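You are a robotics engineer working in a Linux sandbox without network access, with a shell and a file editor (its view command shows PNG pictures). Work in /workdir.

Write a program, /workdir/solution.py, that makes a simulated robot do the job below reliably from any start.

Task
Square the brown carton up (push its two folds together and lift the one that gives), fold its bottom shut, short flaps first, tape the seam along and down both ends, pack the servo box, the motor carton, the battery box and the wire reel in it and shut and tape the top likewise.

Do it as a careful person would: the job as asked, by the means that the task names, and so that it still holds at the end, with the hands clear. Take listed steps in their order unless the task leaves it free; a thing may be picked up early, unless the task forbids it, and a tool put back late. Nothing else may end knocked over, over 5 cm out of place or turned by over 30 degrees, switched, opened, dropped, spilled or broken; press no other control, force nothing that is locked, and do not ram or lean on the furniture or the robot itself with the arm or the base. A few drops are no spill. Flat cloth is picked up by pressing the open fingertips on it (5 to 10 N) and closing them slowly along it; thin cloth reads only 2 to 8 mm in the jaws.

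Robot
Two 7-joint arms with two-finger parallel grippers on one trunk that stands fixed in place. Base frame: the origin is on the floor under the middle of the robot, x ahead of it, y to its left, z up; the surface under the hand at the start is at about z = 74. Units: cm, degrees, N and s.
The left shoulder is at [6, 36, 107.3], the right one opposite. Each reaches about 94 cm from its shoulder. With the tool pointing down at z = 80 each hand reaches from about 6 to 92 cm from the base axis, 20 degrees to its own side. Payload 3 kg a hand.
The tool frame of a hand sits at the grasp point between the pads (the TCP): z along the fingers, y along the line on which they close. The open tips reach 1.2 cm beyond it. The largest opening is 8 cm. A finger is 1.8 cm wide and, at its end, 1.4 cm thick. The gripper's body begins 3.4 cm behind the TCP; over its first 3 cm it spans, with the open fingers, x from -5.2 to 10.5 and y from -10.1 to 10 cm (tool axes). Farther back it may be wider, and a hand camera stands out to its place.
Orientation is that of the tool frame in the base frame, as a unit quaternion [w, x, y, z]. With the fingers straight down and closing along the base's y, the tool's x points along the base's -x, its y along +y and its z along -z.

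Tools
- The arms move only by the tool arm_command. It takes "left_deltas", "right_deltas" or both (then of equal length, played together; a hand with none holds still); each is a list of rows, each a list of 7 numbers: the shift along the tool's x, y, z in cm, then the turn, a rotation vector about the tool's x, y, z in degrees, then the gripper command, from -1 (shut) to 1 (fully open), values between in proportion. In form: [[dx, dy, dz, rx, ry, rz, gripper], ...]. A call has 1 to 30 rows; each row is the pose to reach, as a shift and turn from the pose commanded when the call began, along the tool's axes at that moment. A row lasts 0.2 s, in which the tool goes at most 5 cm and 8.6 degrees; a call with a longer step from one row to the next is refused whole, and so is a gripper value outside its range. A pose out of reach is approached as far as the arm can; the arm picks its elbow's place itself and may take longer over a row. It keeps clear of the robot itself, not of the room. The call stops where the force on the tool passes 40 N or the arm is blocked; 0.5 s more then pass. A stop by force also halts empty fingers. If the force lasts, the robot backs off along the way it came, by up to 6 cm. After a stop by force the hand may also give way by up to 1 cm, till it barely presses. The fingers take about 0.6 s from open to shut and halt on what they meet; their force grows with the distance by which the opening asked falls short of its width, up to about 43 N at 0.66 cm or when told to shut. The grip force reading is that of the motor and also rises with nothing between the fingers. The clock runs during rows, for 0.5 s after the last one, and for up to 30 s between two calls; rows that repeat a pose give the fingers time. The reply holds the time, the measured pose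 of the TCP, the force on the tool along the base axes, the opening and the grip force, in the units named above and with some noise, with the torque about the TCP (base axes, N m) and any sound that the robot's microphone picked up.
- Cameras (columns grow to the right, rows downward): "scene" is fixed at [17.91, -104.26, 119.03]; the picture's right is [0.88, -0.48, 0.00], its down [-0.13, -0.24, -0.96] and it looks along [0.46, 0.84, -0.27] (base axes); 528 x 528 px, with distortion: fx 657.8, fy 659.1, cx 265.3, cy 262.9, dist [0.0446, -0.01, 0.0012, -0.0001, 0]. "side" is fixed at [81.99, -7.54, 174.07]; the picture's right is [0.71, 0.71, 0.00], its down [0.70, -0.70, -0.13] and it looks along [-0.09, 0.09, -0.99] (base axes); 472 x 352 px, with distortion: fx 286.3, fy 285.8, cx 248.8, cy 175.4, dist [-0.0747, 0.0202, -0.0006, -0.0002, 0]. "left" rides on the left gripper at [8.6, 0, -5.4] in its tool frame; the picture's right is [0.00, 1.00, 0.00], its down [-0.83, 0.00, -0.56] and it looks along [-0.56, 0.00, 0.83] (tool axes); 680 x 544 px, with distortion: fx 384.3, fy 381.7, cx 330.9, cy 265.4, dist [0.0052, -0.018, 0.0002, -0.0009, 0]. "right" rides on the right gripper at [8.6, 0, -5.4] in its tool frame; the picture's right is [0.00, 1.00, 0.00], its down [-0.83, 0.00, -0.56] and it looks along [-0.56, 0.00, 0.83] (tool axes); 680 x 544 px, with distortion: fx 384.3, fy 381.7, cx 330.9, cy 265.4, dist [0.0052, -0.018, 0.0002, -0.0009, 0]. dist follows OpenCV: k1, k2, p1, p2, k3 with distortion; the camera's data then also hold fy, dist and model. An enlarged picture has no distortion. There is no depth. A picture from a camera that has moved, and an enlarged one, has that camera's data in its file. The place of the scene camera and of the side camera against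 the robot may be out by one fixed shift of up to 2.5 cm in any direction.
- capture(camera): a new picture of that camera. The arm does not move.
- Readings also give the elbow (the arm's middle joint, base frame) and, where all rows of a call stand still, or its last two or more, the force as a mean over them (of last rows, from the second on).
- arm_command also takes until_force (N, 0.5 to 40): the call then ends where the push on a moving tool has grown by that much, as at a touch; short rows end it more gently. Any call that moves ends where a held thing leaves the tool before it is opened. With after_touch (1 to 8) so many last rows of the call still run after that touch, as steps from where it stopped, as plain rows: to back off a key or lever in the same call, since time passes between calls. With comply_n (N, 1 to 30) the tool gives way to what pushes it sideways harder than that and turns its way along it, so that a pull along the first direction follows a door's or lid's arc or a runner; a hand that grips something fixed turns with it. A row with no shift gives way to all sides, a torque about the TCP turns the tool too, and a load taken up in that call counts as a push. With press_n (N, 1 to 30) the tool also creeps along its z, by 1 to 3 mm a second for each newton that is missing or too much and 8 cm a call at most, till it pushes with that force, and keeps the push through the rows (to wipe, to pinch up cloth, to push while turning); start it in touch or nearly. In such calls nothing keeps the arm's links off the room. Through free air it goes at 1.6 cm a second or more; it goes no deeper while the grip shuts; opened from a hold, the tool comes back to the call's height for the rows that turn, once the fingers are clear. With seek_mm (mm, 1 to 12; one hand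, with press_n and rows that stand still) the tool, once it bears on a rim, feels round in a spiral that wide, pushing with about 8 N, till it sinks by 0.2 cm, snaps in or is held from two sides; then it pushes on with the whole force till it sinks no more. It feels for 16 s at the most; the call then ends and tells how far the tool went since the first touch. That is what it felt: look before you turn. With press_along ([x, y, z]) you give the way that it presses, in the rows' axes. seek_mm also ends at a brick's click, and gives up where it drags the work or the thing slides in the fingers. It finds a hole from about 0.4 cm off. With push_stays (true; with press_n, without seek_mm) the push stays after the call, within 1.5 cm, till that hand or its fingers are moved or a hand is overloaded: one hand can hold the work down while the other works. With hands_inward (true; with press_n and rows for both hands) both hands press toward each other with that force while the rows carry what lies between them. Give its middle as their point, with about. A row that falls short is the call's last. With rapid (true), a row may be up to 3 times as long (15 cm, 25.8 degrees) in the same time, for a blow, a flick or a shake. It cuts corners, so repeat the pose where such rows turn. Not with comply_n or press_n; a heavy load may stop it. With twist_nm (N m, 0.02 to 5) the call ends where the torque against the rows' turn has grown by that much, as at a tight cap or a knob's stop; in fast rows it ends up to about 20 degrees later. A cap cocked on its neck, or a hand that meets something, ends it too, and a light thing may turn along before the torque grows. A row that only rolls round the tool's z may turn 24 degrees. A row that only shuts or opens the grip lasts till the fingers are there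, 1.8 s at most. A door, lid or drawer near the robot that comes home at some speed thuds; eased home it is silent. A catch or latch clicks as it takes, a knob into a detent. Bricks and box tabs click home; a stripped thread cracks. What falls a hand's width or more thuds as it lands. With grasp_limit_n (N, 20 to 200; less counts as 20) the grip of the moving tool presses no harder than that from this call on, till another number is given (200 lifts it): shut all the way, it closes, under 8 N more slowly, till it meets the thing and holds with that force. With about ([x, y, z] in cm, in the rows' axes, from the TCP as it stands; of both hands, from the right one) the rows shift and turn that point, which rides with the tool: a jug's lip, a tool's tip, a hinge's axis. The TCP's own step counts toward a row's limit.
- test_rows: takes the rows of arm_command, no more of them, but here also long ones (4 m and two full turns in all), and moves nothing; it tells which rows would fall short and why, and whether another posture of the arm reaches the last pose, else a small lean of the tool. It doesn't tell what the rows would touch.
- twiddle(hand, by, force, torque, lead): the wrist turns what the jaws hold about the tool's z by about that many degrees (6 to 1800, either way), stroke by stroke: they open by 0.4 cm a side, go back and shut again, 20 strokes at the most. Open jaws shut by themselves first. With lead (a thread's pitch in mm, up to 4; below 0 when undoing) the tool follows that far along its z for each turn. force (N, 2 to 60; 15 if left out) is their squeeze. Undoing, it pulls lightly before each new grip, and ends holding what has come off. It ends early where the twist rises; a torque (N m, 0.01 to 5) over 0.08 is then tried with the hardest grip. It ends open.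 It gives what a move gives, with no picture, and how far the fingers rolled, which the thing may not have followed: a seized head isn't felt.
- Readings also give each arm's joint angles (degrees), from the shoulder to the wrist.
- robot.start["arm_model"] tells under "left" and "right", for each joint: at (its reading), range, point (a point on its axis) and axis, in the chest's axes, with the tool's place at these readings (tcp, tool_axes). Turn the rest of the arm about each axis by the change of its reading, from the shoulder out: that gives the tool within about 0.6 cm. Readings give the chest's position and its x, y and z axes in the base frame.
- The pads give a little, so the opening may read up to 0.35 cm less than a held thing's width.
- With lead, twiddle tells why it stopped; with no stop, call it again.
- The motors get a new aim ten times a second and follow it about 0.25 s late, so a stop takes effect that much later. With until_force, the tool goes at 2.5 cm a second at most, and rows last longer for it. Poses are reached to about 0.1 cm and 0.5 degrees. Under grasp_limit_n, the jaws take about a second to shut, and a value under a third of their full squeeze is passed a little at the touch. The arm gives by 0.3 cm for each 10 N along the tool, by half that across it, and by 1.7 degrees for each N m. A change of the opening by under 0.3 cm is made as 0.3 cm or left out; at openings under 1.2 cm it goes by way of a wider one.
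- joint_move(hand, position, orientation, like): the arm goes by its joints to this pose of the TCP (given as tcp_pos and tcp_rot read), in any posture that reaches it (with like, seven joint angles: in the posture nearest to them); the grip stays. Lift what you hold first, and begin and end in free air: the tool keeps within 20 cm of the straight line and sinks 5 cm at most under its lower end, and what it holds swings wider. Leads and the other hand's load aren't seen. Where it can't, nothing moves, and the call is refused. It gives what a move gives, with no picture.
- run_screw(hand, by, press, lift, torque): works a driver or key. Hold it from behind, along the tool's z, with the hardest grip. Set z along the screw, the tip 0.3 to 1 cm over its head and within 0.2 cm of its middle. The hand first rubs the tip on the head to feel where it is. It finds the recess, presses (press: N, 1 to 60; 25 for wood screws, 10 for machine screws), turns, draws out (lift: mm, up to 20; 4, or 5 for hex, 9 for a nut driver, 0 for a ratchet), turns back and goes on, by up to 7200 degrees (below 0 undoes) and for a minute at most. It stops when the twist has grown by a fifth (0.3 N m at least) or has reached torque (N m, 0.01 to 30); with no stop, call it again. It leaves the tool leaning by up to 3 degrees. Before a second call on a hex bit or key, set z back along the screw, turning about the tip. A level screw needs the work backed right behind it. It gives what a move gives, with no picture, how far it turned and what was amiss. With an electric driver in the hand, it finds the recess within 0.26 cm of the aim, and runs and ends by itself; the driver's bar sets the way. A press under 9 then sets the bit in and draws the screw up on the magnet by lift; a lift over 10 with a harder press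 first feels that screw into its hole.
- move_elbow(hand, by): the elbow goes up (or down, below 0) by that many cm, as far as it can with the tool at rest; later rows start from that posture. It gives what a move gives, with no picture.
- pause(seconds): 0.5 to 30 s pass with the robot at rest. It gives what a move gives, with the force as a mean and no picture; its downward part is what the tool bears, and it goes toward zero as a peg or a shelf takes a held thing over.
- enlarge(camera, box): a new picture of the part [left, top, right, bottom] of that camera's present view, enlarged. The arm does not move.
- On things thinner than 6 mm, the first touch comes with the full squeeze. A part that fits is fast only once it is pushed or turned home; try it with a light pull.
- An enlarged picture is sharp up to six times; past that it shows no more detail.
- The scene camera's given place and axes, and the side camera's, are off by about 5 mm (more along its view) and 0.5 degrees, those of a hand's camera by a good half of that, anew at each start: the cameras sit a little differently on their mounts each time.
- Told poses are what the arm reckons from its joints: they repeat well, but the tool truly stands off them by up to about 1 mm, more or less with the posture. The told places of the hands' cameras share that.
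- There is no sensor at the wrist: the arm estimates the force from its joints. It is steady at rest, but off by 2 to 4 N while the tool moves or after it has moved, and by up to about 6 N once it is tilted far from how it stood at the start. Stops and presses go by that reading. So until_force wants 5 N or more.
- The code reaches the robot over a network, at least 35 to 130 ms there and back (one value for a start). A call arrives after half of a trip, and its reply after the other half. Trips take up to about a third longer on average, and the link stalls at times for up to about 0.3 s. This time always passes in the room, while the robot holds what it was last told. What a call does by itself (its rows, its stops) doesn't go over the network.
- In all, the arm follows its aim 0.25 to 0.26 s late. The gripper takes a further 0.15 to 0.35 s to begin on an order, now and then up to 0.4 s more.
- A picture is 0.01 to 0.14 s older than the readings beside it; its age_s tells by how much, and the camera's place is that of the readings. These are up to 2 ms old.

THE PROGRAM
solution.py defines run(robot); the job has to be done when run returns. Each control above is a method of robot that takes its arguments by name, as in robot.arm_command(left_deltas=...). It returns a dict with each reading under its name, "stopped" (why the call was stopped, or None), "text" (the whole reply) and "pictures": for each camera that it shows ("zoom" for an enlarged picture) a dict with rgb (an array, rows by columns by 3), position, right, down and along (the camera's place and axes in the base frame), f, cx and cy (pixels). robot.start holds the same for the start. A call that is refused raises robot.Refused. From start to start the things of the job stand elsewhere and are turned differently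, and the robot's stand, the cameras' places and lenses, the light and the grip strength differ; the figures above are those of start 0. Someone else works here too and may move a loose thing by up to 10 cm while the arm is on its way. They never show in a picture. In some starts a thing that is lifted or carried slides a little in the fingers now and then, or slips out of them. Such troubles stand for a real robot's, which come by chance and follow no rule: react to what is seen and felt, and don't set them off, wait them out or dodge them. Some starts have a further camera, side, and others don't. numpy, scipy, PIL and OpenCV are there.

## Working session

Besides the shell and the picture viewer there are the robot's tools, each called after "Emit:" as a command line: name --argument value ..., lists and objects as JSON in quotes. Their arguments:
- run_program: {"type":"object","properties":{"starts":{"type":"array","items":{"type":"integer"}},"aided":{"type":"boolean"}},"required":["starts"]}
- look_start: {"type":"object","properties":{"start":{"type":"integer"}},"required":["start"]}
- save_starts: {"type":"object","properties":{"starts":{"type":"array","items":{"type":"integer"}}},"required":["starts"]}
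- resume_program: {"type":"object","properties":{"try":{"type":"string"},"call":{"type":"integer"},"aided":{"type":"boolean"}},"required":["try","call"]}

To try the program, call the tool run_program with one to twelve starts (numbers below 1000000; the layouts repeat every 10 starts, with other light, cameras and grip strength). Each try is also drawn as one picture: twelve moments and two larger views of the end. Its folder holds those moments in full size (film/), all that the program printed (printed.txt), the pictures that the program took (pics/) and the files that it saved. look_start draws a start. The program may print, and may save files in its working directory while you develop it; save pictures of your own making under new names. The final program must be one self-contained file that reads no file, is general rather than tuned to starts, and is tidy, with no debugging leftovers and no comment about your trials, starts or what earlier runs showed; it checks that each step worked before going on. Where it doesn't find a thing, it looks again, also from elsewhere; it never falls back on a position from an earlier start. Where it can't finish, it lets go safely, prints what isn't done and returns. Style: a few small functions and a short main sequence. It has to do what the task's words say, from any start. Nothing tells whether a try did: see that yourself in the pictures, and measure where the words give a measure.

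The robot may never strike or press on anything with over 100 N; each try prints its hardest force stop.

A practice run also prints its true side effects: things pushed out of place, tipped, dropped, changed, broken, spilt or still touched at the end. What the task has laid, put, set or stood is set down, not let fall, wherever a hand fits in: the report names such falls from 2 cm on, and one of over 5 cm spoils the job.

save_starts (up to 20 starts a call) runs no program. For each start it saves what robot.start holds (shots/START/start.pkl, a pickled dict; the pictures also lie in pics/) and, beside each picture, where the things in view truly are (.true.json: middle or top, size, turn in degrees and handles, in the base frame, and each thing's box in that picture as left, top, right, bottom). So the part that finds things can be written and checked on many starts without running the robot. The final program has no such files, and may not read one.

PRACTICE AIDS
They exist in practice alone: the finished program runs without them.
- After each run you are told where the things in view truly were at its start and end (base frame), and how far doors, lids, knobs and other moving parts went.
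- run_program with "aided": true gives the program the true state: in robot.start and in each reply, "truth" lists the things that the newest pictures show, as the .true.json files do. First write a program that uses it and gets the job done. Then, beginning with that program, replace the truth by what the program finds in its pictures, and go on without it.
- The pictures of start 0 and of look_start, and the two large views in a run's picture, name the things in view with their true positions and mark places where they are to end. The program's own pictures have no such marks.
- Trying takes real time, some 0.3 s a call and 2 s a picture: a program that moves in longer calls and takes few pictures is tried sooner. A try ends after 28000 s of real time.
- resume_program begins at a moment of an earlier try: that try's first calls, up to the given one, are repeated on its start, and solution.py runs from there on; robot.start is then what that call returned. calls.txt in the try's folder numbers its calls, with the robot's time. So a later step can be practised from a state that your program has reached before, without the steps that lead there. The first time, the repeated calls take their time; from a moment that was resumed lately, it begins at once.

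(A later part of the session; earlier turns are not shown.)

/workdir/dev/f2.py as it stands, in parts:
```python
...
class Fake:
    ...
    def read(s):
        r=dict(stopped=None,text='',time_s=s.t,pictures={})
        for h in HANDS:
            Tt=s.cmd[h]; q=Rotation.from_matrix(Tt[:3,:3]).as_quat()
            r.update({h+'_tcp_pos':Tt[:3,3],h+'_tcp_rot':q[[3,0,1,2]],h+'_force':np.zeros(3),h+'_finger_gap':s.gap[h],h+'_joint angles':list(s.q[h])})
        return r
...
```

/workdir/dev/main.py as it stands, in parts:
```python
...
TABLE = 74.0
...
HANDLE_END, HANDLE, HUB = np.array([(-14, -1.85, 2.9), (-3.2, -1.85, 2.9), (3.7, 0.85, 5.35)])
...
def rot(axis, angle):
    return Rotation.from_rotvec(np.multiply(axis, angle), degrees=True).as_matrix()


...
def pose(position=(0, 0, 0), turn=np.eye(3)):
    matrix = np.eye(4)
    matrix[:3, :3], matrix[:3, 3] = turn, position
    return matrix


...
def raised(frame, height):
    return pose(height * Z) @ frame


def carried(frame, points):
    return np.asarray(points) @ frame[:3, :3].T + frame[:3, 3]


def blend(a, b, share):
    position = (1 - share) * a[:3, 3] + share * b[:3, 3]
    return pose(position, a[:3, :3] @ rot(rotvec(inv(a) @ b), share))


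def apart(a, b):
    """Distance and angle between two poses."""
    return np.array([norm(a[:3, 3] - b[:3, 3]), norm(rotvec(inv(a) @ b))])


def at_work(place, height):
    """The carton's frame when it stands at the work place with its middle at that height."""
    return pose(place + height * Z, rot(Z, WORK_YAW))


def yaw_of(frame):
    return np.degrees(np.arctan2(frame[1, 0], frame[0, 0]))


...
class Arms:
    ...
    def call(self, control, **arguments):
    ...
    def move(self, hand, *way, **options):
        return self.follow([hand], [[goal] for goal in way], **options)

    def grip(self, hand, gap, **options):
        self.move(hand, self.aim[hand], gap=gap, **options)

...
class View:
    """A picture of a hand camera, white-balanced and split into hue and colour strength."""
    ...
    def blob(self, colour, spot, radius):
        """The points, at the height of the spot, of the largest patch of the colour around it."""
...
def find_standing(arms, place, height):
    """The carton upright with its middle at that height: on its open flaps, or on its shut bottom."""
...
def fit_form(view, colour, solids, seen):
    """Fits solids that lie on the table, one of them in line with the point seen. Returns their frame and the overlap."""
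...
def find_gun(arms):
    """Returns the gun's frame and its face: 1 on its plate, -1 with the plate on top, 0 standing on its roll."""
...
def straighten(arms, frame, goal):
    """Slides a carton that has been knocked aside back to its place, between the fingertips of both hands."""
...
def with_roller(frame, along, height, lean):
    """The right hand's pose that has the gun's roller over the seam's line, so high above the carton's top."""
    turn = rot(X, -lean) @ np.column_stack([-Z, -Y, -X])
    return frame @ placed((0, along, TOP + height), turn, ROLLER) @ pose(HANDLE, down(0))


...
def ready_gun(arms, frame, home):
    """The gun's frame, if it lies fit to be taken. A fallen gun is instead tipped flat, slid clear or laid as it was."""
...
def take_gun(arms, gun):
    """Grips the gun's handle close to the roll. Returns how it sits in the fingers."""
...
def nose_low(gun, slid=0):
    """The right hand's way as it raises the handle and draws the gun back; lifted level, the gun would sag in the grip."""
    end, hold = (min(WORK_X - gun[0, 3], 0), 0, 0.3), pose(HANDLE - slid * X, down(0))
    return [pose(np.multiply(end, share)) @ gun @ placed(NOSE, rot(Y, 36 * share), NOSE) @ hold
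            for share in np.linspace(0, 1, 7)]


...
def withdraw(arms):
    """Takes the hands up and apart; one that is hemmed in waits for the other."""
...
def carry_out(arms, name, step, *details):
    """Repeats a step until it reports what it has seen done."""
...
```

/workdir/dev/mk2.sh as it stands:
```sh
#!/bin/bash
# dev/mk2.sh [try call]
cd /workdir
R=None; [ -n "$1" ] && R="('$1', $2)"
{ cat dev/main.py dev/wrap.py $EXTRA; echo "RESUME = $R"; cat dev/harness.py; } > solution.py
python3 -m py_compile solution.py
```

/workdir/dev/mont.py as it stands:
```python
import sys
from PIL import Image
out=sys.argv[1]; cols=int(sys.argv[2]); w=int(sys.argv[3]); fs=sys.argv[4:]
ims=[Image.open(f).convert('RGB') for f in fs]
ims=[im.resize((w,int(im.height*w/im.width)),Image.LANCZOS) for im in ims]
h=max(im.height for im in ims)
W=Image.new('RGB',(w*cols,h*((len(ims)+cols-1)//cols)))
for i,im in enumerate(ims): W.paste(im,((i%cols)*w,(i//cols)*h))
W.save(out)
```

Emit:
resume_program --try "059_start84" --call 629 --aided true

```text
start 84: the program crashed; ended at 1074 s after 0 calls; force stops 0; side effects: none; picture: runs/060_start84/film.png
truly, at the start (base frame, cm): brown carton middle [68.0, 4.9, 74.2], turned -69.0 degrees; servo box middle [78.4, 28.1, 76.1], turned 176.0 degrees; brown carton inside top [63.8, 3.3, 81.8], turned -69.0 degrees; motor carton middle [69.7, 29.5, 75.9], turned -102.0 degrees; battery box middle [79.9, 38.7, 76.0], turned 167.0 degrees; wire reel middle [71.0, 40.1, 76.0], turned 172.0 degrees; brown carton back bottom flap middle [65.0, -12.3, 75.1], turned to 0.0 degrees (shut 90.0, open 0.0); brown carton right bottom flap middle [66.6, -15.4, 74.4], turned to -0.0 degrees (shut 90.0, open 0.0);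 brown carton front bottom flap middle [59.7, 1.8, 74.2], turned to 0.0 degrees (shut 90.0, open 0.0); brown carton left bottom flap middle [58.8, 5.2, 74.8], turned to 0.0 degrees (shut 90.0, open 0.0); brown carton back wall middle [73.3, -9.1, 75.1], turned to 178.0 degrees (shut 90.0, open 0.0); brown carton left wall middle [66.7, 8.2, 74.8], turned to 2.0 degrees (shut 90.0, open 0.0); red tape gun middle [73.5, -27.1, 76.9], turned 3.0 degrees; brown carton back top flap middle [81.6, -5.9, 75.1], turned to 0.0 degrees (shut 90.0, open 0.0); brown carton front top flap middle [76.3, 8.1, 74.2], turned to 0.0 degrees (shut 90.0, open 0.0); brown carton left top flap middle [74.7, 11.2, 74.8], turned to 0.0 degrees (shut 90.0, open 0.0)
truly, at the end (base frame, cm): brown carton middle [67.0, 6.0, 79.3], turned -21.0 degrees; servo box middle [66.2, 2.4, 76.1], turned -111.0 degrees; brown carton inside top [64.2, -1.1, 74.8], turned -21.0 degrees; motor carton middle [63.5, -4.8, 75.8], turned 69.0 degrees; battery box middle [63.6, -4.6, 78.9], turned -111.0 degrees; wire reel middle [66.1, 2.2, 79.4], turned 148.0 degrees; brown carton back top flap middle [63.0, -6.1, 87.1], turned to 43.7 degrees (shut 90.0, open 0.0); brown carton front top flap middle [66.0, 3.5, 87.0], turned to 44.4 degrees (shut 90.0, open 0.0); brown carton left top flap middle [57.7, 1.5, 84.0], turned to 89.5 degrees (shut 90.0, open 0.0); brown carton right top flap middle [71.3, -4.1, 84.0], turned to 88.6 degrees (shut 90.0, open 0.0); brown carton back wall middle [62.0, -8.5, 79.2], turned to 92.6 degrees (shut 90.0, open 0.0); brown carton left wall middle [54.1, 2.8, 79.2], turned to 87.4 degrees (shut 90.0, open 0.0)
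truly, parts that move: brown carton back bottom flap turns from 90 (shut) to 0 (open) degrees: 0 at the start, -2.3 to 90.4 on the way, 89.9 at the end; brown carton right bottom flap turns from 90 (shut) to 0 (open) degrees: -0 at the start, -0 to 149.8 on the way, 89.7 at the end; brown carton front bottom flap turns from 90 (shut) to 0 (open) degrees: 0 at the start, 0 to 90.4 on the way, 89.9 at the end; brown carton left bottom flap turns from 90 (shut) to 0 (open) degrees: 0 at the start, 0 to 151 on the way, 89.7 at the end; brown carton back wall turns from 90 (shut) to 0 (open) degrees: 178 at the start, 45 to 178 on the way, 92.6 at the end; brown carton left wall turns from 90 (shut) to 0 (open) degrees: 2 at the start, 2 to 135 on the way, 87.4 at the end; brown carton back top flap turns from 90 (shut) to 0 (open) degrees: 0 at the start, -114.5 to 90.3 on the way, 43.7 at the end; brown carton front top flap turns from 90 (shut) to 0 (open) degrees: 0 at the start, -114 to 90.3 on the way, 44.4 at the end
 play
    expect(all(apart(goal, self.aim[hand])[0] < 2 for hand, goal in zip(hands, rows[-1])), "a pose is out of reach")
    ~~~~~~^^^^^^^^^^^^^^^^^^^^^^^^^^^^^^^^^^^^^^^^^^^^^^^^^^^^^^^^^^^^^^^^^^^^^^^^^^^^^^^^^^^^^^^^^^^^^^^^^^^^^^^^^^
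  File "solution.py", line 57, in expect
    raise Stuck(trouble)
<run_path>.Stuck: a pose is out of reach

During handling of the above exception, another exception occurred:

Traceback (most recent call last):
  File "solution.py", line 1205, in run
    try: _run(rec)
         ~~~~^^^^^
  File "solution.py", line 1134, in run
    try: _run0(robot)
         ~~~~~^^^^^^^
  File "solution.py", line 1020, in run
    carry_out(arms, *steps[0])
    ~~~~~~~~~^^^^^^^^^^^^^^^^^
  File "solution.py", line 1103, in carry_out
    print('==', name); return _co(arms, name, *a)
                              ~~~^^^^^^^^^^^^^^^^
  File "solution.py", line 994, in carry_out
    withdraw(arms)
    ~~~~~~~~^^^^^^
  File "solution.py", line 980, in withdraw
    lift_clear(arms, hand)
    ~~~~~~~~~~^^^^^^^^^^^^
  File "solution.py", line 970, in lift_clear
    arms.grip(hand, arms.opening(hand) + 2)
    ~~~~~~~~~^^^^^^^^^^^^^^^^^^^^^^^^^^^^^^
  File "solution.py", line 194, in grip
    self.move(hand, self.aim[hand], gap=gap, **options)
    ~~~~~~~~~^^^^^^^^^^^^^^^^^^^^^^^^^^^^^^^^^^^^^^^^^^
  File "solution.py", line 191, in move
    return self.follow([hand], [[goal] for goal in way], **options)
           ~~~~~~~~~~~^^^^^^^^^^^^^^^^^^^^^^^^^^^^^^^^^^^^^^^^^^^^^
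  File "solution.py", line 166, in follow
    return any(self.play(hands, rows[i:i + 30], options) for i in range(0, len(rows), 30))
  File "solution.py", line 166, in <genexpr>
    return any(self.play(hands, rows[i:i + 30], options) for i in range(0, len(rows), 30))
               ~~~~~~~~~^^^^^^^^^^^^^^^^^^^^^^^^^^^^^^^^
  File "solution.py", line 175, in play
    reply = self.call("arm_command", **deltas, **options)
  File "solution.py", line 1039, in _logged
    r = _call(self, control, **kw)
  File "solution.py", line 138, in call
    reply = getattr(self.robot, control)(**arguments)
  File "solution.py", line 1189, in f
    assert n == name, ('replay differs', i, n, name)
           ^^^^^^^^^
AssertionError: ('replay differs', 147, 'joint_move', 'arm_command')
```

```bash
cd /workdir && cat > tmp/gunoff.py <<'E'
import sys,pickle,time,numpy as np
exec(open('/workdir/dev/main.py').read())
np.set_printoptions(precision=2,suppress=True)
FORMS=[]
def find_thing(arms,hand,name,colour,forms,*a): FORMS[:]=forms; return np.eye(4),1
find_gun(None)
for run,calls in (('059_start84',range(634,650)),('059_start81',range(650,655))):
    log=pickle.load(open(f'/workdir/runs/{run}/log.pkl','rb'))
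    for i in calls:
        n,k,r=log[i]
        if n!='capture' or k['camera']!='right': continue
        v=View(r['pictures']['right'],np.zeros(3))
        d=np.linalg.inv(v.matrix)@[331,120,1]; target=v.eye+d*(76.5-v.eye[2])/d[2]
        pts=v.blob('gun',target,22)
        if len(pts)<100: print(run,i,'none'); continue
        t=time.time()
        fits=[(*fit_form(v,'gun',s,pts.mean(0)),w) for w,s in FORMS]
        print(run,i,target,[round(float(f[1]),2) for f in fits],f'{time.time()-t:.1f}s')
        f,o,w=max(fits,key=lambda f:f[1])
        rev=f@pose(-16.7*X,rot(Z,180))
        print('    ',w,f[:2,3],round(yaw_of(f)),'hub',carried(f,HUB),[len(v.blob('orange',carried(e,HUB),7)) for e in (f,rev)])
E
python3 tmp/gunoff.py
```

```text
059_start84 634 none
059_start84 637 [ 70.46 -43.76  76.5 ] [0.54, 0.31, 0.53, 0.49, 0.92, 0.91] 0.6s
     0 [ 81.08 -34.25] 167 hub [ 77.28 -34.28  79.35] [4144, 0]
059_start84 639 [ 88.54 -35.84  76.5 ] [0.63, 0.59, 0.67, 0.58, 0.89, 0.74] 0.6s
     0 [ 80.79 -34.4 ] 168 hub [ 76.99 -34.43  79.35] [6608, 0]
059_start84 641 [ 82.77 -45.46  76.5 ] [0.63, 0.43, 0.49, 0.5, 0.94, 0.94] 0.5s
     0 [ 80.89 -34.16] 168 hub [ 77.1  -34.22  79.35] [7853, 0]
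059_start84 643 [ 85.33 -31.2   76.5 ] [0.67, 0.67, 0.81, 0.65, 0.92, 0.9] 0.6s
     0 [ 80.93 -34.35] 167 hub [ 77.14 -34.34  79.35] [4186, 0]
059_start84 645 none
059_start84 647 [ 81.18 -34.41  76.5 ] [0.56, 0.43, 0.56, 0.62, 0.88, 0.85] 0.5s
     0 [ 81.05 -34.44] 168 hub [ 77.25 -34.48  79.35] [4757, 0]
059_start84 649 [ 86.38 -40.72  76.5 ] [0.6, 0.41, 0.58, 0.53, 0.93, 0.92] 0.6s
     0 [ 80.83 -34.28] 168 hub [ 77.03 -34.36  79.35] [5931, 0]
059_start81 652 [ 70.52 -43.68  76.5 ] [0.38, 0.55, 0.83, 0.62, 0.69, 0.67] 0.6s
     0 [ 63.41 -34.39] -6 hub [ 67.18 -33.9   79.35] [4770, 0]
059_start81 654 [ 53.44 -37.67  76.5 ] [0.34, 0.49, 0.83, 0.81, 0.41, 0.4] 0.6s
     0 [ 46.   -32.98] 178 hub [ 42.27 -33.69  79.35] [0, 8878]
```

```bash
cd /workdir && cat > dev/x8.py <<'E'

def tape(arms, place, height, home):
    rng = np.random.default_rng(int(abs(place[1] * 1000 + home[0, 3] * 100)))
    def ready(arms):
        frame = find_standing(arms, place, height).frame
        gun = ready_gun(arms, frame, home)
        if gun is None: return None
        if any(apart(frame, at_work(place, height)) > (3.5, 5)):
            print('straighten'); return straighten(arms, frame, at_work(place, height))
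        take_gun(arms, gun)
        return frame, gun
    for k in range(7):
        t = arms.now["time_s"]
        try: frame, gun = carry_out(arms, f'take {k}', ready)
        except Stuck: break
        print(f'take {k} ok in {arms.now["time_s"] - t:.0f} s')
        upended = pose((74, -38, TABLE + 31), with_roller(frame, 0, 0, 0)[:3, :3])
        far = with_roller(frame, -16, -4, -22)
        over = raised(far, upended[2, 3] - far[2, 3])
        low = nose_low(gun)
        way = [low[-1], upended, over @ pose(-15 * Z), over]
        s = rng.uniform(0.3, 2.9); i = int(s)
        arms.move("right", *low, *way[:i + 1], blend(way[i], way[i + 1], s - i))
        arms.grip("right", 5); arms.call('pause', seconds=1.5)
        print(f'  drop {k} at {s:.2f}')
        withdraw(arms)
    raise KeyboardInterrupt
_run1 = run
def run(robot):
    try: _run1(robot)
    except KeyboardInterrupt: pass
E
EXTRA=dev/x8.py dev/mk2.sh && echo ok
```

```text
ok
```

Emit:
run_program --starts '[83,85,88,89]' --aided true

```text
start 83: the program ran to its end; ended at 772 s after 525 calls; force stops 1, the hardest at 40 N; side effects: none; picture: runs/061_start83/film.png
truly, at the start (base frame, cm): brown carton middle [67.0, 2.5, 74.2], turned -81.0 degrees; servo box middle [74.5, 27.1, 76.1], turned -174.0 degrees; brown carton inside top [62.6, 1.7, 81.8], turned -81.0 degrees; motor carton middle [65.7, 27.1, 75.9], turned -92.0 degrees; battery box middle [74.1, 37.8, 76.0], turned 177.0 degrees; wire reel middle [65.1, 37.7, 76.0], turned -178.0 degrees; brown carton front bottom flap middle [58.2, 1.0, 74.2], turned to 0.0 degrees (shut 90.0, open 0.0); brown carton left bottom flap middle [58.0, 4.5, 74.8], turned to 0.0 degrees (shut 90.0, open 0.0); spares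 tray middle [69.9, 32.4, 74.6], turned -178.0 degrees; brown carton back bottom flap middle [60.7, -13.8, 75.1], turned to 0.0 degrees (shut 90.0, open 0.0); brown carton right bottom flap middle [61.6, -17.2, 74.4], turned to -0.0 degrees (shut 90.0, open 0.0); brown carton left wall middle [66.4, 5.9, 74.8], turned to 2.0 degrees (shut 90.0, open 0.0); brown carton back wall middle [69.4, -12.3, 75.1], turned to 178.0 degrees (shut 90.0, open 0.0); brown carton right wall middle [70.0, -15.8, 74.4], turned to 2.0 degrees (shut 90.0, open 0.0)
truly, at the end (base frame, cm): brown carton middle [66.1, 6.1, 86.6], turned 155.0 degrees; servo box middle [74.5, 27.1, 76.1], turned -174.0 degrees; brown carton inside top [62.9, -0.9, 91.1], turned 155.0 degrees; motor carton middle [65.7, 27.1, 75.9], turned -92.0 degrees; battery box middle [74.1, 37.8, 76.0], turned 177.0 degrees; wire reel middle [65.1, 37.7, 76.0], turned -178.0 degrees; brown carton back bottom flap middle [60.4, -4.9, 94.0], turned to 52.6 degrees (shut 90.0, open 0.0); brown carton front bottom flap middle [64.9, 3.3, 94.0], turned to 52.6 degrees (shut 90.0, open 0.0); brown carton back wall middle [59.2, -7.6, 86.6], turned to 92.6 degrees (shut 90.0, open 0.0); brown carton right bottom flap middle [55.9, 2.1, 91.4], turned to 88.8 degrees (shut 90.0, open 0.0); brown carton left bottom flap middle [69.4, -3.7, 91.4], turned to 88.8 degrees (shut 90.0, open 0.0); brown carton right wall middle [52.5, 3.9, 86.6], turned to 87.4 degrees (shut 90.0, open 0.0); brown carton left wall middle [72.8, -5.5, 86.6], turned to 87.4 degrees (shut 90.0, open 0.0); spares tray middle [69.9, 32.4, 74.6], turned -178.0 degrees; brown carton back top flap middle [59.2, -7.6, 77.8], turned to 0.5 degrees (shut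 90.0, open 0.0)
truly, parts that move: brown carton front bottom flap turns from 90 (shut) to 0 (open) degrees: 0 at the start, 0 to 90.3 on the way, 52.6 at the end; brown carton left bottom flap turns from 90 (shut) to 0 (open) degrees: 0 at the start, 0 to 147.6 on the way, 88.8 at the end; brown carton back bottom flap turns from 90 (shut) to 0 (open) degrees: 0 at the start, -2.2 to 90.3 on the way, 52.6 at the end; brown carton right bottom flap turns from 90 (shut) to 0 (open) degrees: -0 at the start, -0 to 147.6 on the way, 88.8 at the end; brown carton left wall turns from 90 (shut) to 0 (open) degrees: 2 at the start, 2 to 135 on the way, 87.4 at the end; brown carton back wall turns from 90 (shut) to 0 (open) degrees: 178 at the start, 45 to 178 on the way, 92.6 at the end; brown carton right wall turns from 90 (shut) to 0 (open) degrees: 2 at the start, 2 to 135 on the way, 87.4 at the end; brown carton right top flap turns from 90 (shut) to 0 (open) degrees: -0 at the start, -0 to -0 on the way, -0 at the end
take 0 ok in 17 s
take 1: stopped in row 3 (right hand): the force on the tool passed its limit at 40 N (the readings are from after the stop); the commanded pose is now the measured one
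take 1 ok in 146 s
take 2: a pose is out of reach
take 2: a pose is out of reach
take 2: a pose is out of reach
take 2: a pose is out of reach
take 2: a pose is out of reach
take 2: a pose is out of reach
take 2: a pose is out of reach
take 2: a pose is out of reach
take 2: a pose is out of reach
take 2: a pose is out of reach
take 2: a pose is out of reach
take 2: a pose is out of reach

start 85: the program ran to its end; ended at 632 s after 389 calls; force stops 0; side effects: cs tee was pushed out of place; picture: runs/061_start85/film.png
truly, at the start (base frame, cm): brown carton middle [74.5, 2.2, 74.2], turned -104.0 degrees; servo box middle [68.8, 35.2, 76.1], turned 128.0 degrees; brown carton inside top [70.2, 3.2, 81.8], turned -104.0 degrees; motor carton middle [64.1, 42.7, 75.9], turned -150.0 degrees; battery box middle [77.7, 41.1, 76.0], turned 119.0 degrees; wire reel middle [72.8, 48.7, 76.0], turned 124.0 degrees; brown carton back bottom flap middle [62.4, -10.3, 75.1], turned to 0.0 degrees (shut 90.0, open 0.0); brown carton front bottom flap middle [65.9, 4.2, 74.2], turned to 0.0 degrees (shut 90.0, open 0.0); brown carton right bottom flap middle [61.9, -13.9, 74.4], turned to -0.0 degrees (shut 90.0, open 0.0); brown carton left bottom flap middle [67.1, 7.6, 74.8], turned to 0.0 degrees (shut 90.0, open 0.0); brown carton back wall middle [71.0, -12.4, 75.1], turned to 178.0 degrees (shut 90.0, open 0.0); brown carton right wall middle [70.2, -15.9, 74.4], turned to 2.0 degrees (shut 90.0, open 0.0); brown carton left wall middle [75.3, 5.6, 74.8], turned to 2.0 degrees (shut 90.0, open 0.0); brown carton back top flap middle [79.6, -14.5, 75.1], turned to 0.0 degrees (shut 90.0, open 0.0); brown carton front top flap middle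 [83.1, 0.1, 74.2], turned to 0.0 degrees (shut 90.0, open 0.0); brown carton right top flap middle [78.4, -17.8, 74.4], turned to -0.0 degrees (shut 90.0, open 0.0)
truly, at the end (base frame, cm): brown carton middle [66.8, 3.6, 86.6], turned 161.0 degrees; servo box middle [68.8, 35.2, 76.1], turned 128.0 degrees; brown carton inside top [64.3, -3.7, 91.1], turned 161.0 degrees; motor carton middle [64.1, 42.7, 75.9], turned -150.0 degrees; battery box middle [77.7, 41.1, 76.0], turned 119.0 degrees; wire reel middle [72.8, 48.7, 76.0], turned 124.0 degrees; brown carton back bottom flap middle [62.6, -8.0, 94.0], turned to 52.7 degrees (shut 90.0, open 0.0); brown carton back wall middle [61.6, -10.9, 86.6], turned to 90.6 degrees (shut 90.0, open 0.0); brown carton left bottom flap middle [71.2, -6.0, 91.5], turned to 87.5 degrees (shut 90.0, open 0.0); brown carton right bottom flap middle [57.2, -1.3, 91.3], turned to 90.6 degrees (shut 90.0, open 0.0); brown carton front bottom flap middle [65.8, 0.7, 94.0], turned to 52.6 degrees (shut 90.0, open 0.0); red tape gun middle [72.8, -34.0, 79.2], turned 1.0 degrees; brown carton left wall middle [74.8, -7.3, 86.6], turned to 89.4 degrees (shut 90.0, open 0.0); brown carton right wall middle [53.6, 0.0, 86.6], turned to 89.4 degrees (shut 90.0, open 0.0); brown carton back top flap middle [61.7, -10.9, 77.8], turned to 0.6 degrees (shut 90.0, open 0.0)
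truly, parts that move: brown carton back bottom flap turns from 90 (shut) to 0 (open) degrees: 0 at the start, -2.3 to 90.3 on the way, 52.7 at the end; brown carton front bottom flap turns from 90 (shut) to 0 (open) degrees: 0 at the start, 0 to 90.3 on the way, 52.6 at the end; brown carton right bottom flap turns from 90 (shut) to 0 (open) degrees: -0 at the start, -0 to 150.4 on the way, 90.6 at the end; brown carton left bottom flap turns from 90 (shut) to 0 (open) degrees: 0 at the start, 0 to 143.9 on the way, 87.5 at the end; brown carton back wall turns from 90 (shut) to 0 (open) degrees: 178 at the start, 45 to 178 on the way, 90.6 at the end; brown carton right wall turns from 90 (shut) to 0 (open) degrees: 2 at the start, 2 to 135 on the way, 89.4 at the end; brown carton left wall turns from 90 (shut) to 0 (open) degrees: 2 at the start, 2 to 135 on the way, 89.4 at the end; brown carton back top flap turns from 90 (shut) to 0 (open) degrees: 0 at the start, -0.1 to 0.6 on the way, 0.6 at the end
take 0 ok in 16 s
take 1 ok in 20 s
take 2: stopped in row 21 (right hand): the held thing left the tool; the commanded pose is now the measured one
take 2: the tape gun has been moved
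take 2: the tape gun has been moved
take 2: the tape gun has been moved
take 2: the tape gun has been moved
take 2: the tape gun has been moved
take 2: the tape gun has been moved
take 2: the tape gun has been moved
take 2: the tape gun has been moved

start 88: the program ran to its end; ended at 584 s after 368 calls; force stops 0; side effects: sp gun on the floor; cs tee was pushed out of place; picture: runs/061_start88/film.png
truly, at the start (base frame, cm): brown carton middle [73.4, -0.5, 74.2], turned -100.0 degrees; servo box middle [83.5, 20.0, 76.1], turned -179.0 degrees; brown carton inside top [69.0, 0.3, 81.8], turned -100.0 degrees; motor carton middle [74.7, 20.8, 75.9], turned -97.0 degrees; battery box middle [84.1, 30.7, 76.0], turned 172.0 degrees; wire reel middle [75.1, 31.4, 76.0], turned 177.0 degrees; brown carton back bottom flap middle [62.1, -13.7, 75.1], turned to 0.0 degrees (shut 90.0, open 0.0); brown carton back wall middle [70.8, -15.3, 75.1], turned to 178.0 degrees (shut 90.0, open 0.0); brown carton back top flap middle [79.6, -16.8, 75.1], turned to 0.0 degrees (shut 90.0, open 0.0); brown carton front bottom flap middle [64.7, 1.0, 74.2], turned to 0.0 degrees (shut 90.0, open 0.0); brown carton left bottom flap middle [65.7, 4.4, 74.8], turned to 0.0 degrees (shut 90.0, open 0.0); brown carton left wall middle [74.0, 2.9, 74.8], turned to 2.0 degrees (shut 90.0, open 0.0); brown carton front top flap middle [82.2, -2.1, 74.2], turned to 0.0 degrees (shut 90.0, open 0.0); brown carton left top flap middle [82.4, 1.4, 74.8], turned to 0.0 degrees (shut 90.0, open 0.0); red tape gun middle [77.7, -36.5, 76.9], turned -11.0 degrees; carton leaflet middle [104.4, -4.0, 87.3], turned -85.0 degrees
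truly, at the end (base frame, cm): brown carton middle [67.2, -2.4, 86.6], turned 161.0 degrees; servo box middle [83.5, 20.0, 76.1], turned -179.0 degrees; brown carton inside top [64.6, -9.6, 91.1], turned 161.0 degrees; motor carton middle [74.7, 20.8, 75.9], turned -97.0 degrees; battery box middle [84.1, 30.7, 76.0], turned 172.0 degrees; wire reel middle [75.1, 31.4, 76.0], turned 177.0 degrees; brown carton back bottom flap middle [62.8, -13.9, 94.0], turned to 52.7 degrees (shut 90.0, open 0.0); brown carton back wall middle [61.8, -16.8, 86.6], turned to 91.1 degrees (shut 90.0, open 0.0); brown carton right bottom flap middle [57.5, -7.2, 91.2], turned to 91.6 degrees (shut 90.0, open 0.0); brown carton left bottom flap middle [71.5, -12.0, 91.5], turned to 88.0 degrees (shut 90.0, open 0.0); brown carton front bottom flap middle [66.2, -5.3, 94.0], turned to 52.7 degrees (shut 90.0, open 0.0); brown carton right wall middle [54.0, -5.9, 86.6], turned to 88.9 degrees (shut 90.0, open 0.0); brown carton left wall middle [75.1, -13.3, 86.6], turned to 88.9 degrees (shut 90.0, open 0.0); brown carton back top flap middle [61.8, -16.7, 77.8], turned to 0.7 degrees (shut 90.0, open 0.0)
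truly, parts that move: brown carton back bottom flap turns from 90 (shut) to 0 (open) degrees: 0 at the start, -2.4 to 90.3 on the way, 52.7 at the end; brown carton back wall turns from 90 (shut) to 0 (open) degrees: 178 at the start, 45 to 178 on the way, 91.1 at the end; brown carton back top flap turns from 90 (shut) to 0 (open) degrees: 0 at the start, -0.1 to 0.7 on the way, 0.7 at the end; brown carton front bottom flap turns from 90 (shut) to 0 (open) degrees: 0 at the start, 0 to 90.3 on the way, 52.7 at the end; brown carton left bottom flap turns from 90 (shut) to 0 (open) degrees: 0 at the start, 0 to 143.7 on the way, 88 at the end; brown carton left wall turns from 90 (shut) to 0 (open) degrees: 2 at the start, 2 to 135 on the way, 88.9 at the end; brown carton front top flap turns from 90 (shut) to 0 (open) degrees: 0 at the start, 0 to 0.7 on the way, 0.6 at the end; brown carton left top flap turns from 90 (shut) to 0 (open) degrees: 0 at the start, 0 to 0 on the way, 0 at the end
take 0 ok in 17 s
take 1: stopped in row 29 (right hand): the held thing left the tool; the commanded pose is now the measured one
take 1: the tape gun is not found
take 1: the tape gun is not found
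take 1: the tape gun is not found
take 1: the tape gun is not found
take 1: the tape gun is not found
take 1: the tape gun is not found
take 1: the tape gun is not found

start 89: the program ran to its end; ended at 641 s after 388 calls; force stops 0; side effects: none; picture: runs/061_start89/film.png
truly, at the start (base frame, cm): brown carton middle [68.7, -10.2, 74.2], turned -73.0 degrees; servo box middle [79.0, 24.1, 76.1], turned -174.0 degrees; brown carton inside top [64.5, -11.5, 81.8], turned -73.0 degrees; motor carton middle [70.2, 24.0, 75.9], turned -92.0 degrees; battery box middle [78.5, 34.8, 76.0], turned 177.0 degrees; wire reel middle [69.5, 34.6, 76.0], turned -178.0 degrees; brown carton left bottom flap middle [59.6, -9.3, 74.8], turned to 0.0 degrees (shut 90.0, open 0.0); brown carton front bottom flap middle [60.2, -12.8, 74.2], turned to 0.0 degrees (shut 90.0, open 0.0); brown carton back bottom flap middle [64.7, -27.1, 75.1], turned to 0.0 degrees (shut 90.0, open 0.0); spares tray middle [74.3, 29.4, 74.6], turned -178.0 degrees; brown carton left wall middle [67.7, -6.8, 74.8], turned to 2.0 degrees (shut 90.0, open 0.0); brown carton right bottom flap middle [66.1, -30.4, 74.4], turned to -0.0 degrees (shut 90.0, open 0.0); brown carton back wall middle [73.2, -24.5, 75.1], turned to 178.0 degrees (shut 90.0, open 0.0); brown carton left top flap middle [75.8, -4.3, 74.8], turned to 0.0 degrees (shut 90.0, open 0.0); brown carton front top flap middle [77.2, -7.6, 74.2], turned to 0.0 degrees (shut 90.0, open 0.0); red tape gun middle [68.7, -43.0, 76.9], turned -6.0 degrees
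truly, at the end (base frame, cm): brown carton middle [62.4, 2.9, 86.6], turned 160.0 degrees; servo box middle [79.0, 24.1, 76.1], turned -174.0 degrees; brown carton inside top [59.8, -4.3, 91.1], turned 160.0 degrees; motor carton middle [70.2, 24.0, 75.9], turned -92.0 degrees; battery box middle [78.5, 34.8, 76.0], turned 177.0 degrees; wire reel middle [69.5, 34.6, 76.0], turned -178.0 degrees; brown carton front bottom flap middle [61.4, 0.1, 94.1], turned to 51.8 degrees (shut 90.0, open 0.0); brown carton back bottom flap middle [57.8, -8.5, 94.1], turned to 52.2 degrees (shut 90.0, open 0.0); brown carton left bottom flap middle [66.5, -6.6, 91.4], turned to 88.7 degrees (shut 90.0, open 0.0); brown carton back wall middle [56.8, -11.4, 86.6], turned to 91.7 degrees (shut 90.0, open 0.0); brown carton right bottom flap middle [52.6, -1.8, 91.4], turned to 88.3 degrees (shut 90.0, open 0.0); brown carton left wall middle [70.1, -8.1, 86.6], turned to 88.3 degrees (shut 90.0, open 0.0); brown carton right wall middle [49.1, -0.4, 86.6], turned to 88.3 degrees (shut 90.0, open 0.0); brown carton front top flap middle [62.4, 2.9, 77.8], turned to 0.4 degrees (shut 90.0, open 0.0); brown carton back top flap middle [56.8, -11.4, 77.8], turned to 0.2 degrees (shut 90.0, open 0.0); brown carton left top flap middle [70.1, -8.0, 78.2], turned to 0.4 degrees (shut 90.0, open 0.0)
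truly, parts that move: brown carton left bottom flap turns from 90 (shut) to 0 (open) degrees: 0 at the start, 0 to 148 on the way, 88.7 at the end; brown carton front bottom flap turns from 90 (shut) to 0 (open) degrees: 0 at the start, 0 to 89.3 on the way, 51.8 at the end; brown carton back bottom flap turns from 90 (shut) to 0 (open) degrees: 0 at the start, -2.2 to 90.3 on the way, 52.2 at the end; brown carton left wall turns from 90 (shut) to 0 (open) degrees: 2 at the start, 2 to 135 on the way, 88.3 at the end; brown carton right bottom flap turns from 90 (shut) to 0 (open) degrees: -0 at the start, -0 to 145.9 on the way, 88.3 at the end; brown carton back wall turns from 90 (shut) to 0 (open) degrees: 178 at the start, 45 to 178 on the way, 91.7 at the end; brown carton left top flap turns from 90 (shut) to 0 (open) degrees: 0 at the start, 0 to 0.5 on the way, 0.4 at the end; brown carton front top flap turns from 90 (shut) to 0 (open) degrees: 0 at the start, 0 to 0.5 on the way, 0.4 at the end
take 0 ok in 15 s
take 1 ok in 100 s
straighten
straighten
straighten
straighten
straighten
straighten
straighten
straighten
```

```bash
cd /workdir && for s in 83 85 88 89; do echo "--- $s"; sed -n '/== take 0/,$p' runs/061_start$s/detail.txt | grep -E '^take|drop|FOUND|MOVED|straighten$|fit.* card|stopped=' | grep -v 'changed by as much' | uniq | cut -c1-150 | head -26; done
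```

```text
--- 83
  fit51 card [64.3  -1.89 70.37 88.88 95.47 52.56 51.68] overlap 0.978 (1.1s)
   FOUND tape gun 1 [ 73.  -31.9] 2
take 0 ok in 17 s
  drop 0 at 0.53
  fit66 card [64.4  -1.62 70.66 88.77 94.32 52.21 51.67] overlap 0.976 (0.7s)
   MOVED red tape gun [ 73.2 -31.9  76.9] -> [ 70.9 -22.4  78.9] -51.0 90
   FOUND tape gun 0 [59.84 -9.53] 132
  fit79 card [64.41 -1.65 70.85 88.45 96.76 51.8  51.61] overlap 0.976 (1.1s)
   MOVED red tape gun [ 70.9 -22.4  78.9] -> [ 62.9 -27.6  76.9] -63.0 0
   FOUND tape gun 1 [ 62.85 -27.52] -63
  #169 t284 drag_gun:803  r[ 65.4 -31.1  81.2] F[-1  0  0] g1.0 stopped=stopped in row 3 (right hand): the force on the tool passed its limit at 40 N 
take 1: stopped in row 3 (right hand): the force on the tool passed its limit at 40 N (the readings are from after the stop); the commanded pose is no
  fit92 card [64.39 -1.6  70.78 88.51 90.69 51.91 51.66] overlap 0.978 (1.2s)
   FOUND tape gun 1 [ 62.98 -27.63] -63
  fit105 card [64.41 -1.6  70.83 88.38 88.26 52.31 51.24] overlap 0.984 (1.1s)
   MOVED red tape gun [ 63.  -27.7  76.9] -> [ 64.1 -37.2  76.9] -63.0 0
   FOUND tape gun 1 [ 64.12 -37.11] -63
  fit118 card [64.4  -1.61 70.54 88.52 92.51 53.1  51.93] overlap 0.979 (1.2s)
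   MOVED red tape gun [ 64.1 -37.2  76.9] -> [ 73.8 -32.1  76.9] 2.0 0
   FOUND tape gun 1 [ 73.67 -32.05] 2
take 1 ok in 146 s
  drop 1 at 2.41
  fit133 card [62.68 -0.78 65.59 86.97 93.79 51.29 50.91] overlap 0.973 (1.2s)
   MOVED red tape gun [ 73.8 -32.1  76.9] -> [ 90.4 -17.7  81.5] 173.0 90
   FOUND tape gun 1 [101.11 -16.42] 164
take 2: a pose is out of reach
--- 85
  fit51 card [64.12 -3.72 70.94 89.65 94.09 53.89 52.31] overlap 0.968 (0.8s)
   FOUND tape gun 1 [ 72.   -33.88] 0
take 0 ok in 16 s
  drop 0 at 0.38
  fit66 card [ 64.08  -3.73  71.12  89.5  113.31  53.59  53.61] overlap 0.963 (0.8s)
   MOVED red tape gun [ 72.1 -34.   76.9] -> [ 63.7 -33.4  76.9] -28.0 0
   FOUND tape gun 1 [ 63.65 -33.39] -28
take 1 ok in 20 s
  drop 1 at 0.98
  fit81 card [ 64.12  -3.76  70.98  89.43 107.25  52.58  50.17] overlap 0.969 (1.1s)
   MOVED red tape gun [ 63.7 -33.4  76.9] -> [ 86.4 -27.5  76.9] 145.0 0
   FOUND tape gun 1 [ 86.33 -27.76] 145
  fit94 card [64.1  -3.72 71.4  89.36 98.11 53.73 52.57] overlap 0.968 (0.6s)
   MOVED red tape gun [ 86.4 -27.5  76.9] -> [ 70.6 -42.2  76.9] 166.0 0
   FOUND tape gun 1 [ 70.56 -42.43] 167
  #196 t352 lay_home:818  r[ 75.2 -35.7 101. ] F[0 0 1] g0.67 stopped=stopped in row 21 (right hand): the held thing left the tool; the commanded pose
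take 2: stopped in row 21 (right hand): the held thing left the tool; the commanded pose is now the measured one
  fit107 card [ 64.07  -3.7   71.28  89.84 112.35  52.7   46.67] overlap 0.969 (1.0s)
   MOVED red tape gun [ 70.6 -42.2  76.9] -> [ 68.  -32.6  77.1] -97.0 4
   MOVED teal t-shirt [ 93.2 -50.7  78.3] -> [ 84.1 -35.9  76.5] None None
   FOUND tape gun 1 [ 68.05 -32.75] -97
  fit120 card [ 64.09  -3.73  71.07  89.69 108.61  53.59  44.64] overlap 0.970 (0.7s)
   MOVED red tape gun [ 68.  -32.6  77.1] -> [ 65.9 -38.5  76.9] -96.0 0
   FOUND tape gun 1 [ 66.02 -38.52] -96
  fit133 card [64.1  -3.7  70.47 89.63 91.27 53.57 49.61] overlap 0.965 (1.0s)
   MOVED red tape gun [ 65.9 -38.5  76.9] -> [ 72.8 -34.   79.2] 1.0 13
--- 88
  fit51 card [64.49 -9.68 70.77 87.97 93.09 53.09 54.18] overlap 0.970 (1.2s)
   FOUND tape gun 1 [ 77.45 -36.32] -11
take 0 ok in 17 s
  drop 0 at 1.74
  fit66 card [ 64.52  -9.69  70.77  87.59 107.04  46.82  53.64] overlap 0.967 (0.7s)
   MOVED red tape gun [ 77.7 -36.5  76.9] -> [ 94.7 -26.2  76.9] 163.0 0
   FOUND tape gun 1 [ 94.71 -26.36] 163
  fit79 card [64.45 -9.67 70.87 88.37 92.24 52.44 52.36] overlap 0.972 (0.9s)
   MOVED red tape gun [ 94.7 -26.2  76.9] -> [ 72.3 -46.6  76.9] 168.0 0
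   FOUND tape gun 1 [ 72.3 -46.7] 168
  fit92 card [ 64.47  -9.65  70.77  87.99 113.23  52.56  52.54] overlap 0.972 (1.0s)
   MOVED red tape gun [ 72.3 -46.6  76.9] -> [ 83.6 -43.5  79.4] -178.0 92
   MOVED teal t-shirt [ 93.2 -55.7  78.3] -> [ 84.4 -48.   75.8] None None
   FOUND tape gun 0 [ 83.62 -43.48] -178
  fit105 card [ 64.45  -9.64  70.97  88.2  113.88  53.74  53.  ] overlap 0.973 (1.0s)
   MOVED red tape gun [ 83.6 -43.5  79.4] -> [ 82.8 -50.1  78. ] -158.0 180
   FOUND tape gun -1 [ 83.01 -49.84] -158
  fit118 card [ 64.47  -9.64  70.82  87.9  116.31  52.53  53.06] overlap 0.974 (0.8s)
   MOVED red tape gun [ 82.8 -50.1  78. ] -> [ 70.3 -48.5  77.1] -166.0 177
   MOVED teal t-shirt [ 84.4 -48.2  75.6] -> [ 82.5 -47.6  75.7] None None
   FOUND tape gun -1 [ 70.32 -48.36] -165
  #222 t414 lay_home:818  r[ 58.1 -53.5 108.4] F[ 2  2 -2] g1.7 stopped=stopped in row 29 (right hand): the held thing left the tool; the commanded po
take 1: stopped in row 29 (right hand): the held thing left the tool; the commanded pose is now the measured one
  fit131 card [64.48 -9.65 71.12 88.18 88.42 53.05 51.94] overlap 0.973 (1.2s)
take 1: the tape gun is not found
  fit132 card [ 64.44  -9.64  70.97  88.58 108.64  52.06  53.03] overlap 0.974 (1.1s)
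--- 89
  fit51 card [64.07 -5.77 70.77 89.26 92.52 51.42 51.79] overlap 0.975 (0.9s)
   FOUND tape gun 1 [ 68.63 -42.91] -6
take 0 ok in 15 s
  drop 0 at 2.03
  fit66 card [64.14 -5.79 71.04 88.86 91.8  51.43 51.74] overlap 0.972 (0.9s)
   MOVED red tape gun [ 68.7 -43.   76.9] -> [ 86.7 -13.5  76.9] -136.0 0
   FOUND tape gun 1 [ 86.67 -13.62] -136
  fit79 card [ 64.07  -5.78  70.77  89.22 106.85  51.42  51.39] overlap 0.977 (1.1s)
   MOVED red tape gun [ 86.7 -13.5  76.9] -> [ 68.7 -41.3  76.9] -137.0 0
   FOUND tape gun 1 [ 68.7 -41.4] -136
  fit92 card [64.07 -5.77 70.85 89.2  91.1  51.29 51.95] overlap 0.974 (1.1s)
   MOVED red tape gun [ 68.7 -41.3  76.9] -> [ 69.1 -42.9  76.9] -6.0 0
   FOUND tape gun 1 [ 69.  -42.8] -6
take 1 ok in 100 s
  drop 1 at 0.59
  fit107 card [64.02 -5.71 71.03 89.07 92.71 51.07 51.77] overlap 0.972 (1.0s)
   MOVED red tape gun [ 69.1 -42.9  76.9] -> [ 76.4 -18.3  78.9] -104.0 90
   FOUND tape gun 0 [79.81 -1.38] 81
  fit120 card [59.14 -4.84 72.72 88.62 89.51 51.58 50.19] overlap 0.975 (1.0s)
   MOVED red tape gun [ 76.4 -18.3  78.9] -> [ 70.5 -17.4  78.9] -102.0 90
   FOUND tape gun 0 [73.83 -0.58] 79
  fit133 card [ 59.15  -4.83  72.94  88.38 100.11  49.74  51.28] overlap 0.975 (1.2s)
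   MOVED red tape gun [ 70.5 -17.4  78.9] -> [ 82.9 -18.8  76.7] -77.0 176
   FOUND tape gun -1 [ 83.08 -18.75] -75
  fit146 card [59.1  -4.82 72.63 88.38 92.98 50.47 50.99] overlap 0.981 (1.1s)
   MOVED red tape gun [ 82.9 -18.8  76.7] -> [ 67.1 -39.2  76.7] -82.0 176
```

```bash
cd /workdir && python3 - <<'E'
from PIL import Image
ims=[Image.open(f'runs/061_start{s}/film.png').crop((0,600,1280,1000)).resize((960,300)) for s in (83,85,88,89)]
o=Image.new('RGB',(960,1200))
for i,m in enumerate(ims): o.paste(m,(0,300*i))
o.save('tmp/m.jpg',quality=88)
E
```

```text
(no output)
```

View /workdir/tmp/m.jpg

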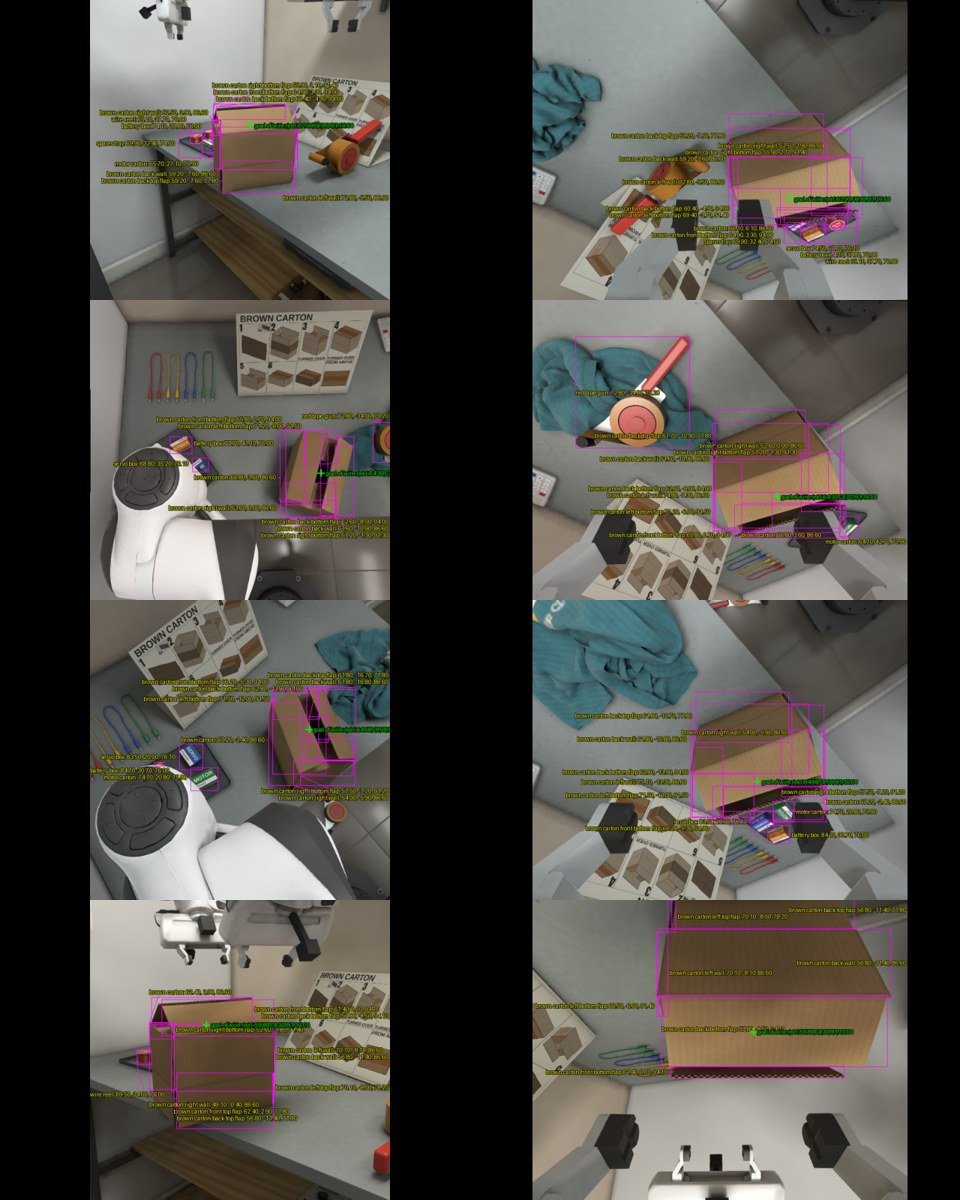

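```bash
cd /workdir && ls runs | sed 's/_start.*//' | uniq -c | tail -22 | tr '\n' ' '; echo; for f in $(grep -l 'held thing left' runs/0[3-5]*/detail.txt); do echo "$f: $(grep -E '^  #.*held thing left' $f | cut -c1-75 | tr '\n' '|') $(grep -A14 -E '^  #.*held thing left' $f | grep -m1 MOVED | cut -c1-100)"; done
```

```text
      1 040       1 041       4 042       1 043       1 044       8 045       2 046       5 047       6 048       1 049       4 050       6 051       4 052       1 053       3 054      10 055       1 056       1 057       1 058       4 059       1 060       4 061 
runs/042_start32/detail.txt:   #312 t547 withdraw:768 joint_move r[ 42.9  -9.6 117.9] F[1 3 0] g4.15 sto| 
runs/047_start46/detail.txt:   #121 t200 tape:721  r[ 79.1 -40.1  85.5] F[0 0 0] g0.0 G19 stopped=stoppe|  #510 t810 tape:729  r[ 69.6 -39.4 100. ] F[-3  2 -4] g0.0 G18 stopped=sto| 
runs/048_start49/detail.txt:   #378 t619 tape:743  r[ 64. -38. 108.] F[0 4 1] g0.0 G31 stopped=stopped i| 
runs/048_start51/detail.txt:   #269 t429 pack:799  l[70.6 23.7 91.3] F[ 2  0 -1] g2.23 stopped=stopped i|  #418 t679 tape:741  r[ 65.3 -38.   89.5] F[1 1 0] g0.0 G27 stopped=stoppe|    MOVED motor carton [76.3 25.3 75.9] -> [75.5 25.1 75.9] -20.0 0
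runs/051_start74/detail.txt:   #186 t308 tape:828  r[ 68.6 -29.3  89.4] F[1 1 1] g0.0 G21 stopped=stoppe| 
runs/055_start81/detail.txt:   #185 t331 tape:843  r[ 71.2 -37.9  95.4] F[-1  0 -3] g0.0 G21 stopped=sto| 
runs/055_start87/detail.txt:   #482 t830 tape:843  r[ 71.5 -38.9  95.9] F[4 0 1] g0.0 G28 stopped=stoppe| 
```

```bash
cd /workdir && grep -B3 'FOUND tape gun 1 \[ 70.56' runs/061_start85/detail.txt | cut -c1-80; grep -B3 'FOUND tape gun 1 \[ 72.3 ' runs/061_start88/detail.txt | cut -c1-80; python3 - <<'E'
import json,glob
for S in range(10):
    T={}
    for f in glob.glob(f'/workdir/shots/{S}/pics/*.true.json')+glob.glob(f'/workdir/shots/{S+10}/pics/*.true.json'):
        d=json.load(open(f)); T.update({t['name']:t for t in (d if isinstance(d,list) else d['things'])})
    print(S,[(n,t['centre']) for n,t in T.items() if not n.startswith(('brown','servo','motor','batt','wire','spares'))])
E
grep -h "teal t-shirt" runs/0[45]*/detail.txt | head -8 | cut -c1-110
```

```text
  fit105 gun [ 67.86 -43.51 184.44] overlap 0.461 (0.1s)
  fit106 gun [ 67.87 -43.34 183.34] overlap 0.459 (0.2s)
   MOVED red tape gun [ 86.4 -27.5  76.9] -> [ 70.6 -42.2  76.9] 166.0 0
   FOUND tape gun 1 [ 70.56 -42.43] 167
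  fit90 gun [ 69.63 -47.61 186.85] overlap 0.457 (0.1s)
  fit91 gun [  69.64  -47.46 -174.71] overlap 0.456 (0.2s)
   MOVED red tape gun [ 94.7 -26.2  76.9] -> [ 72.3 -46.6  76.9] 168.0 0
   FOUND tape gun 1 [ 72.3 -46.7] 168
0 [('red tape gun', [76.7, -40.8, 76.9])]
1 [('red tape gun', [70.7, -36.1, 76.9])]
2 [('red tape gun', [74.7, -38.1, 76.9])]
3 [('red tape gun', [73.1, -32.0, 76.9])]
4 [('red tape gun', [73.5, -27.1, 76.9])]
5 [('red tape gun', [72.1, -34.0, 76.9])]
6 [('red tape gun', [84.1, -39.3, 76.9])]
7 []
8 [('red tape gun', [77.7, -36.6, 76.9])]
9 []
```

```bash
cd /workdir && ls runs/059_start8?/fit00[1-9].jpg | head -3; L=""; for s in 80 81 82 83 84 85 86 87 88 89; do L="$L runs/055_start$s/fit001.jpg"; done; python3 dev/mont.py tmp/m.jpg 4 400 $L runs/061_start85/fit101.jpg runs/061_start88/fit086.jpg
```

```text
runs/059_start80/fit001.jpg
runs/059_start80/fit002.jpg
runs/059_start80/fit003.jpg
```

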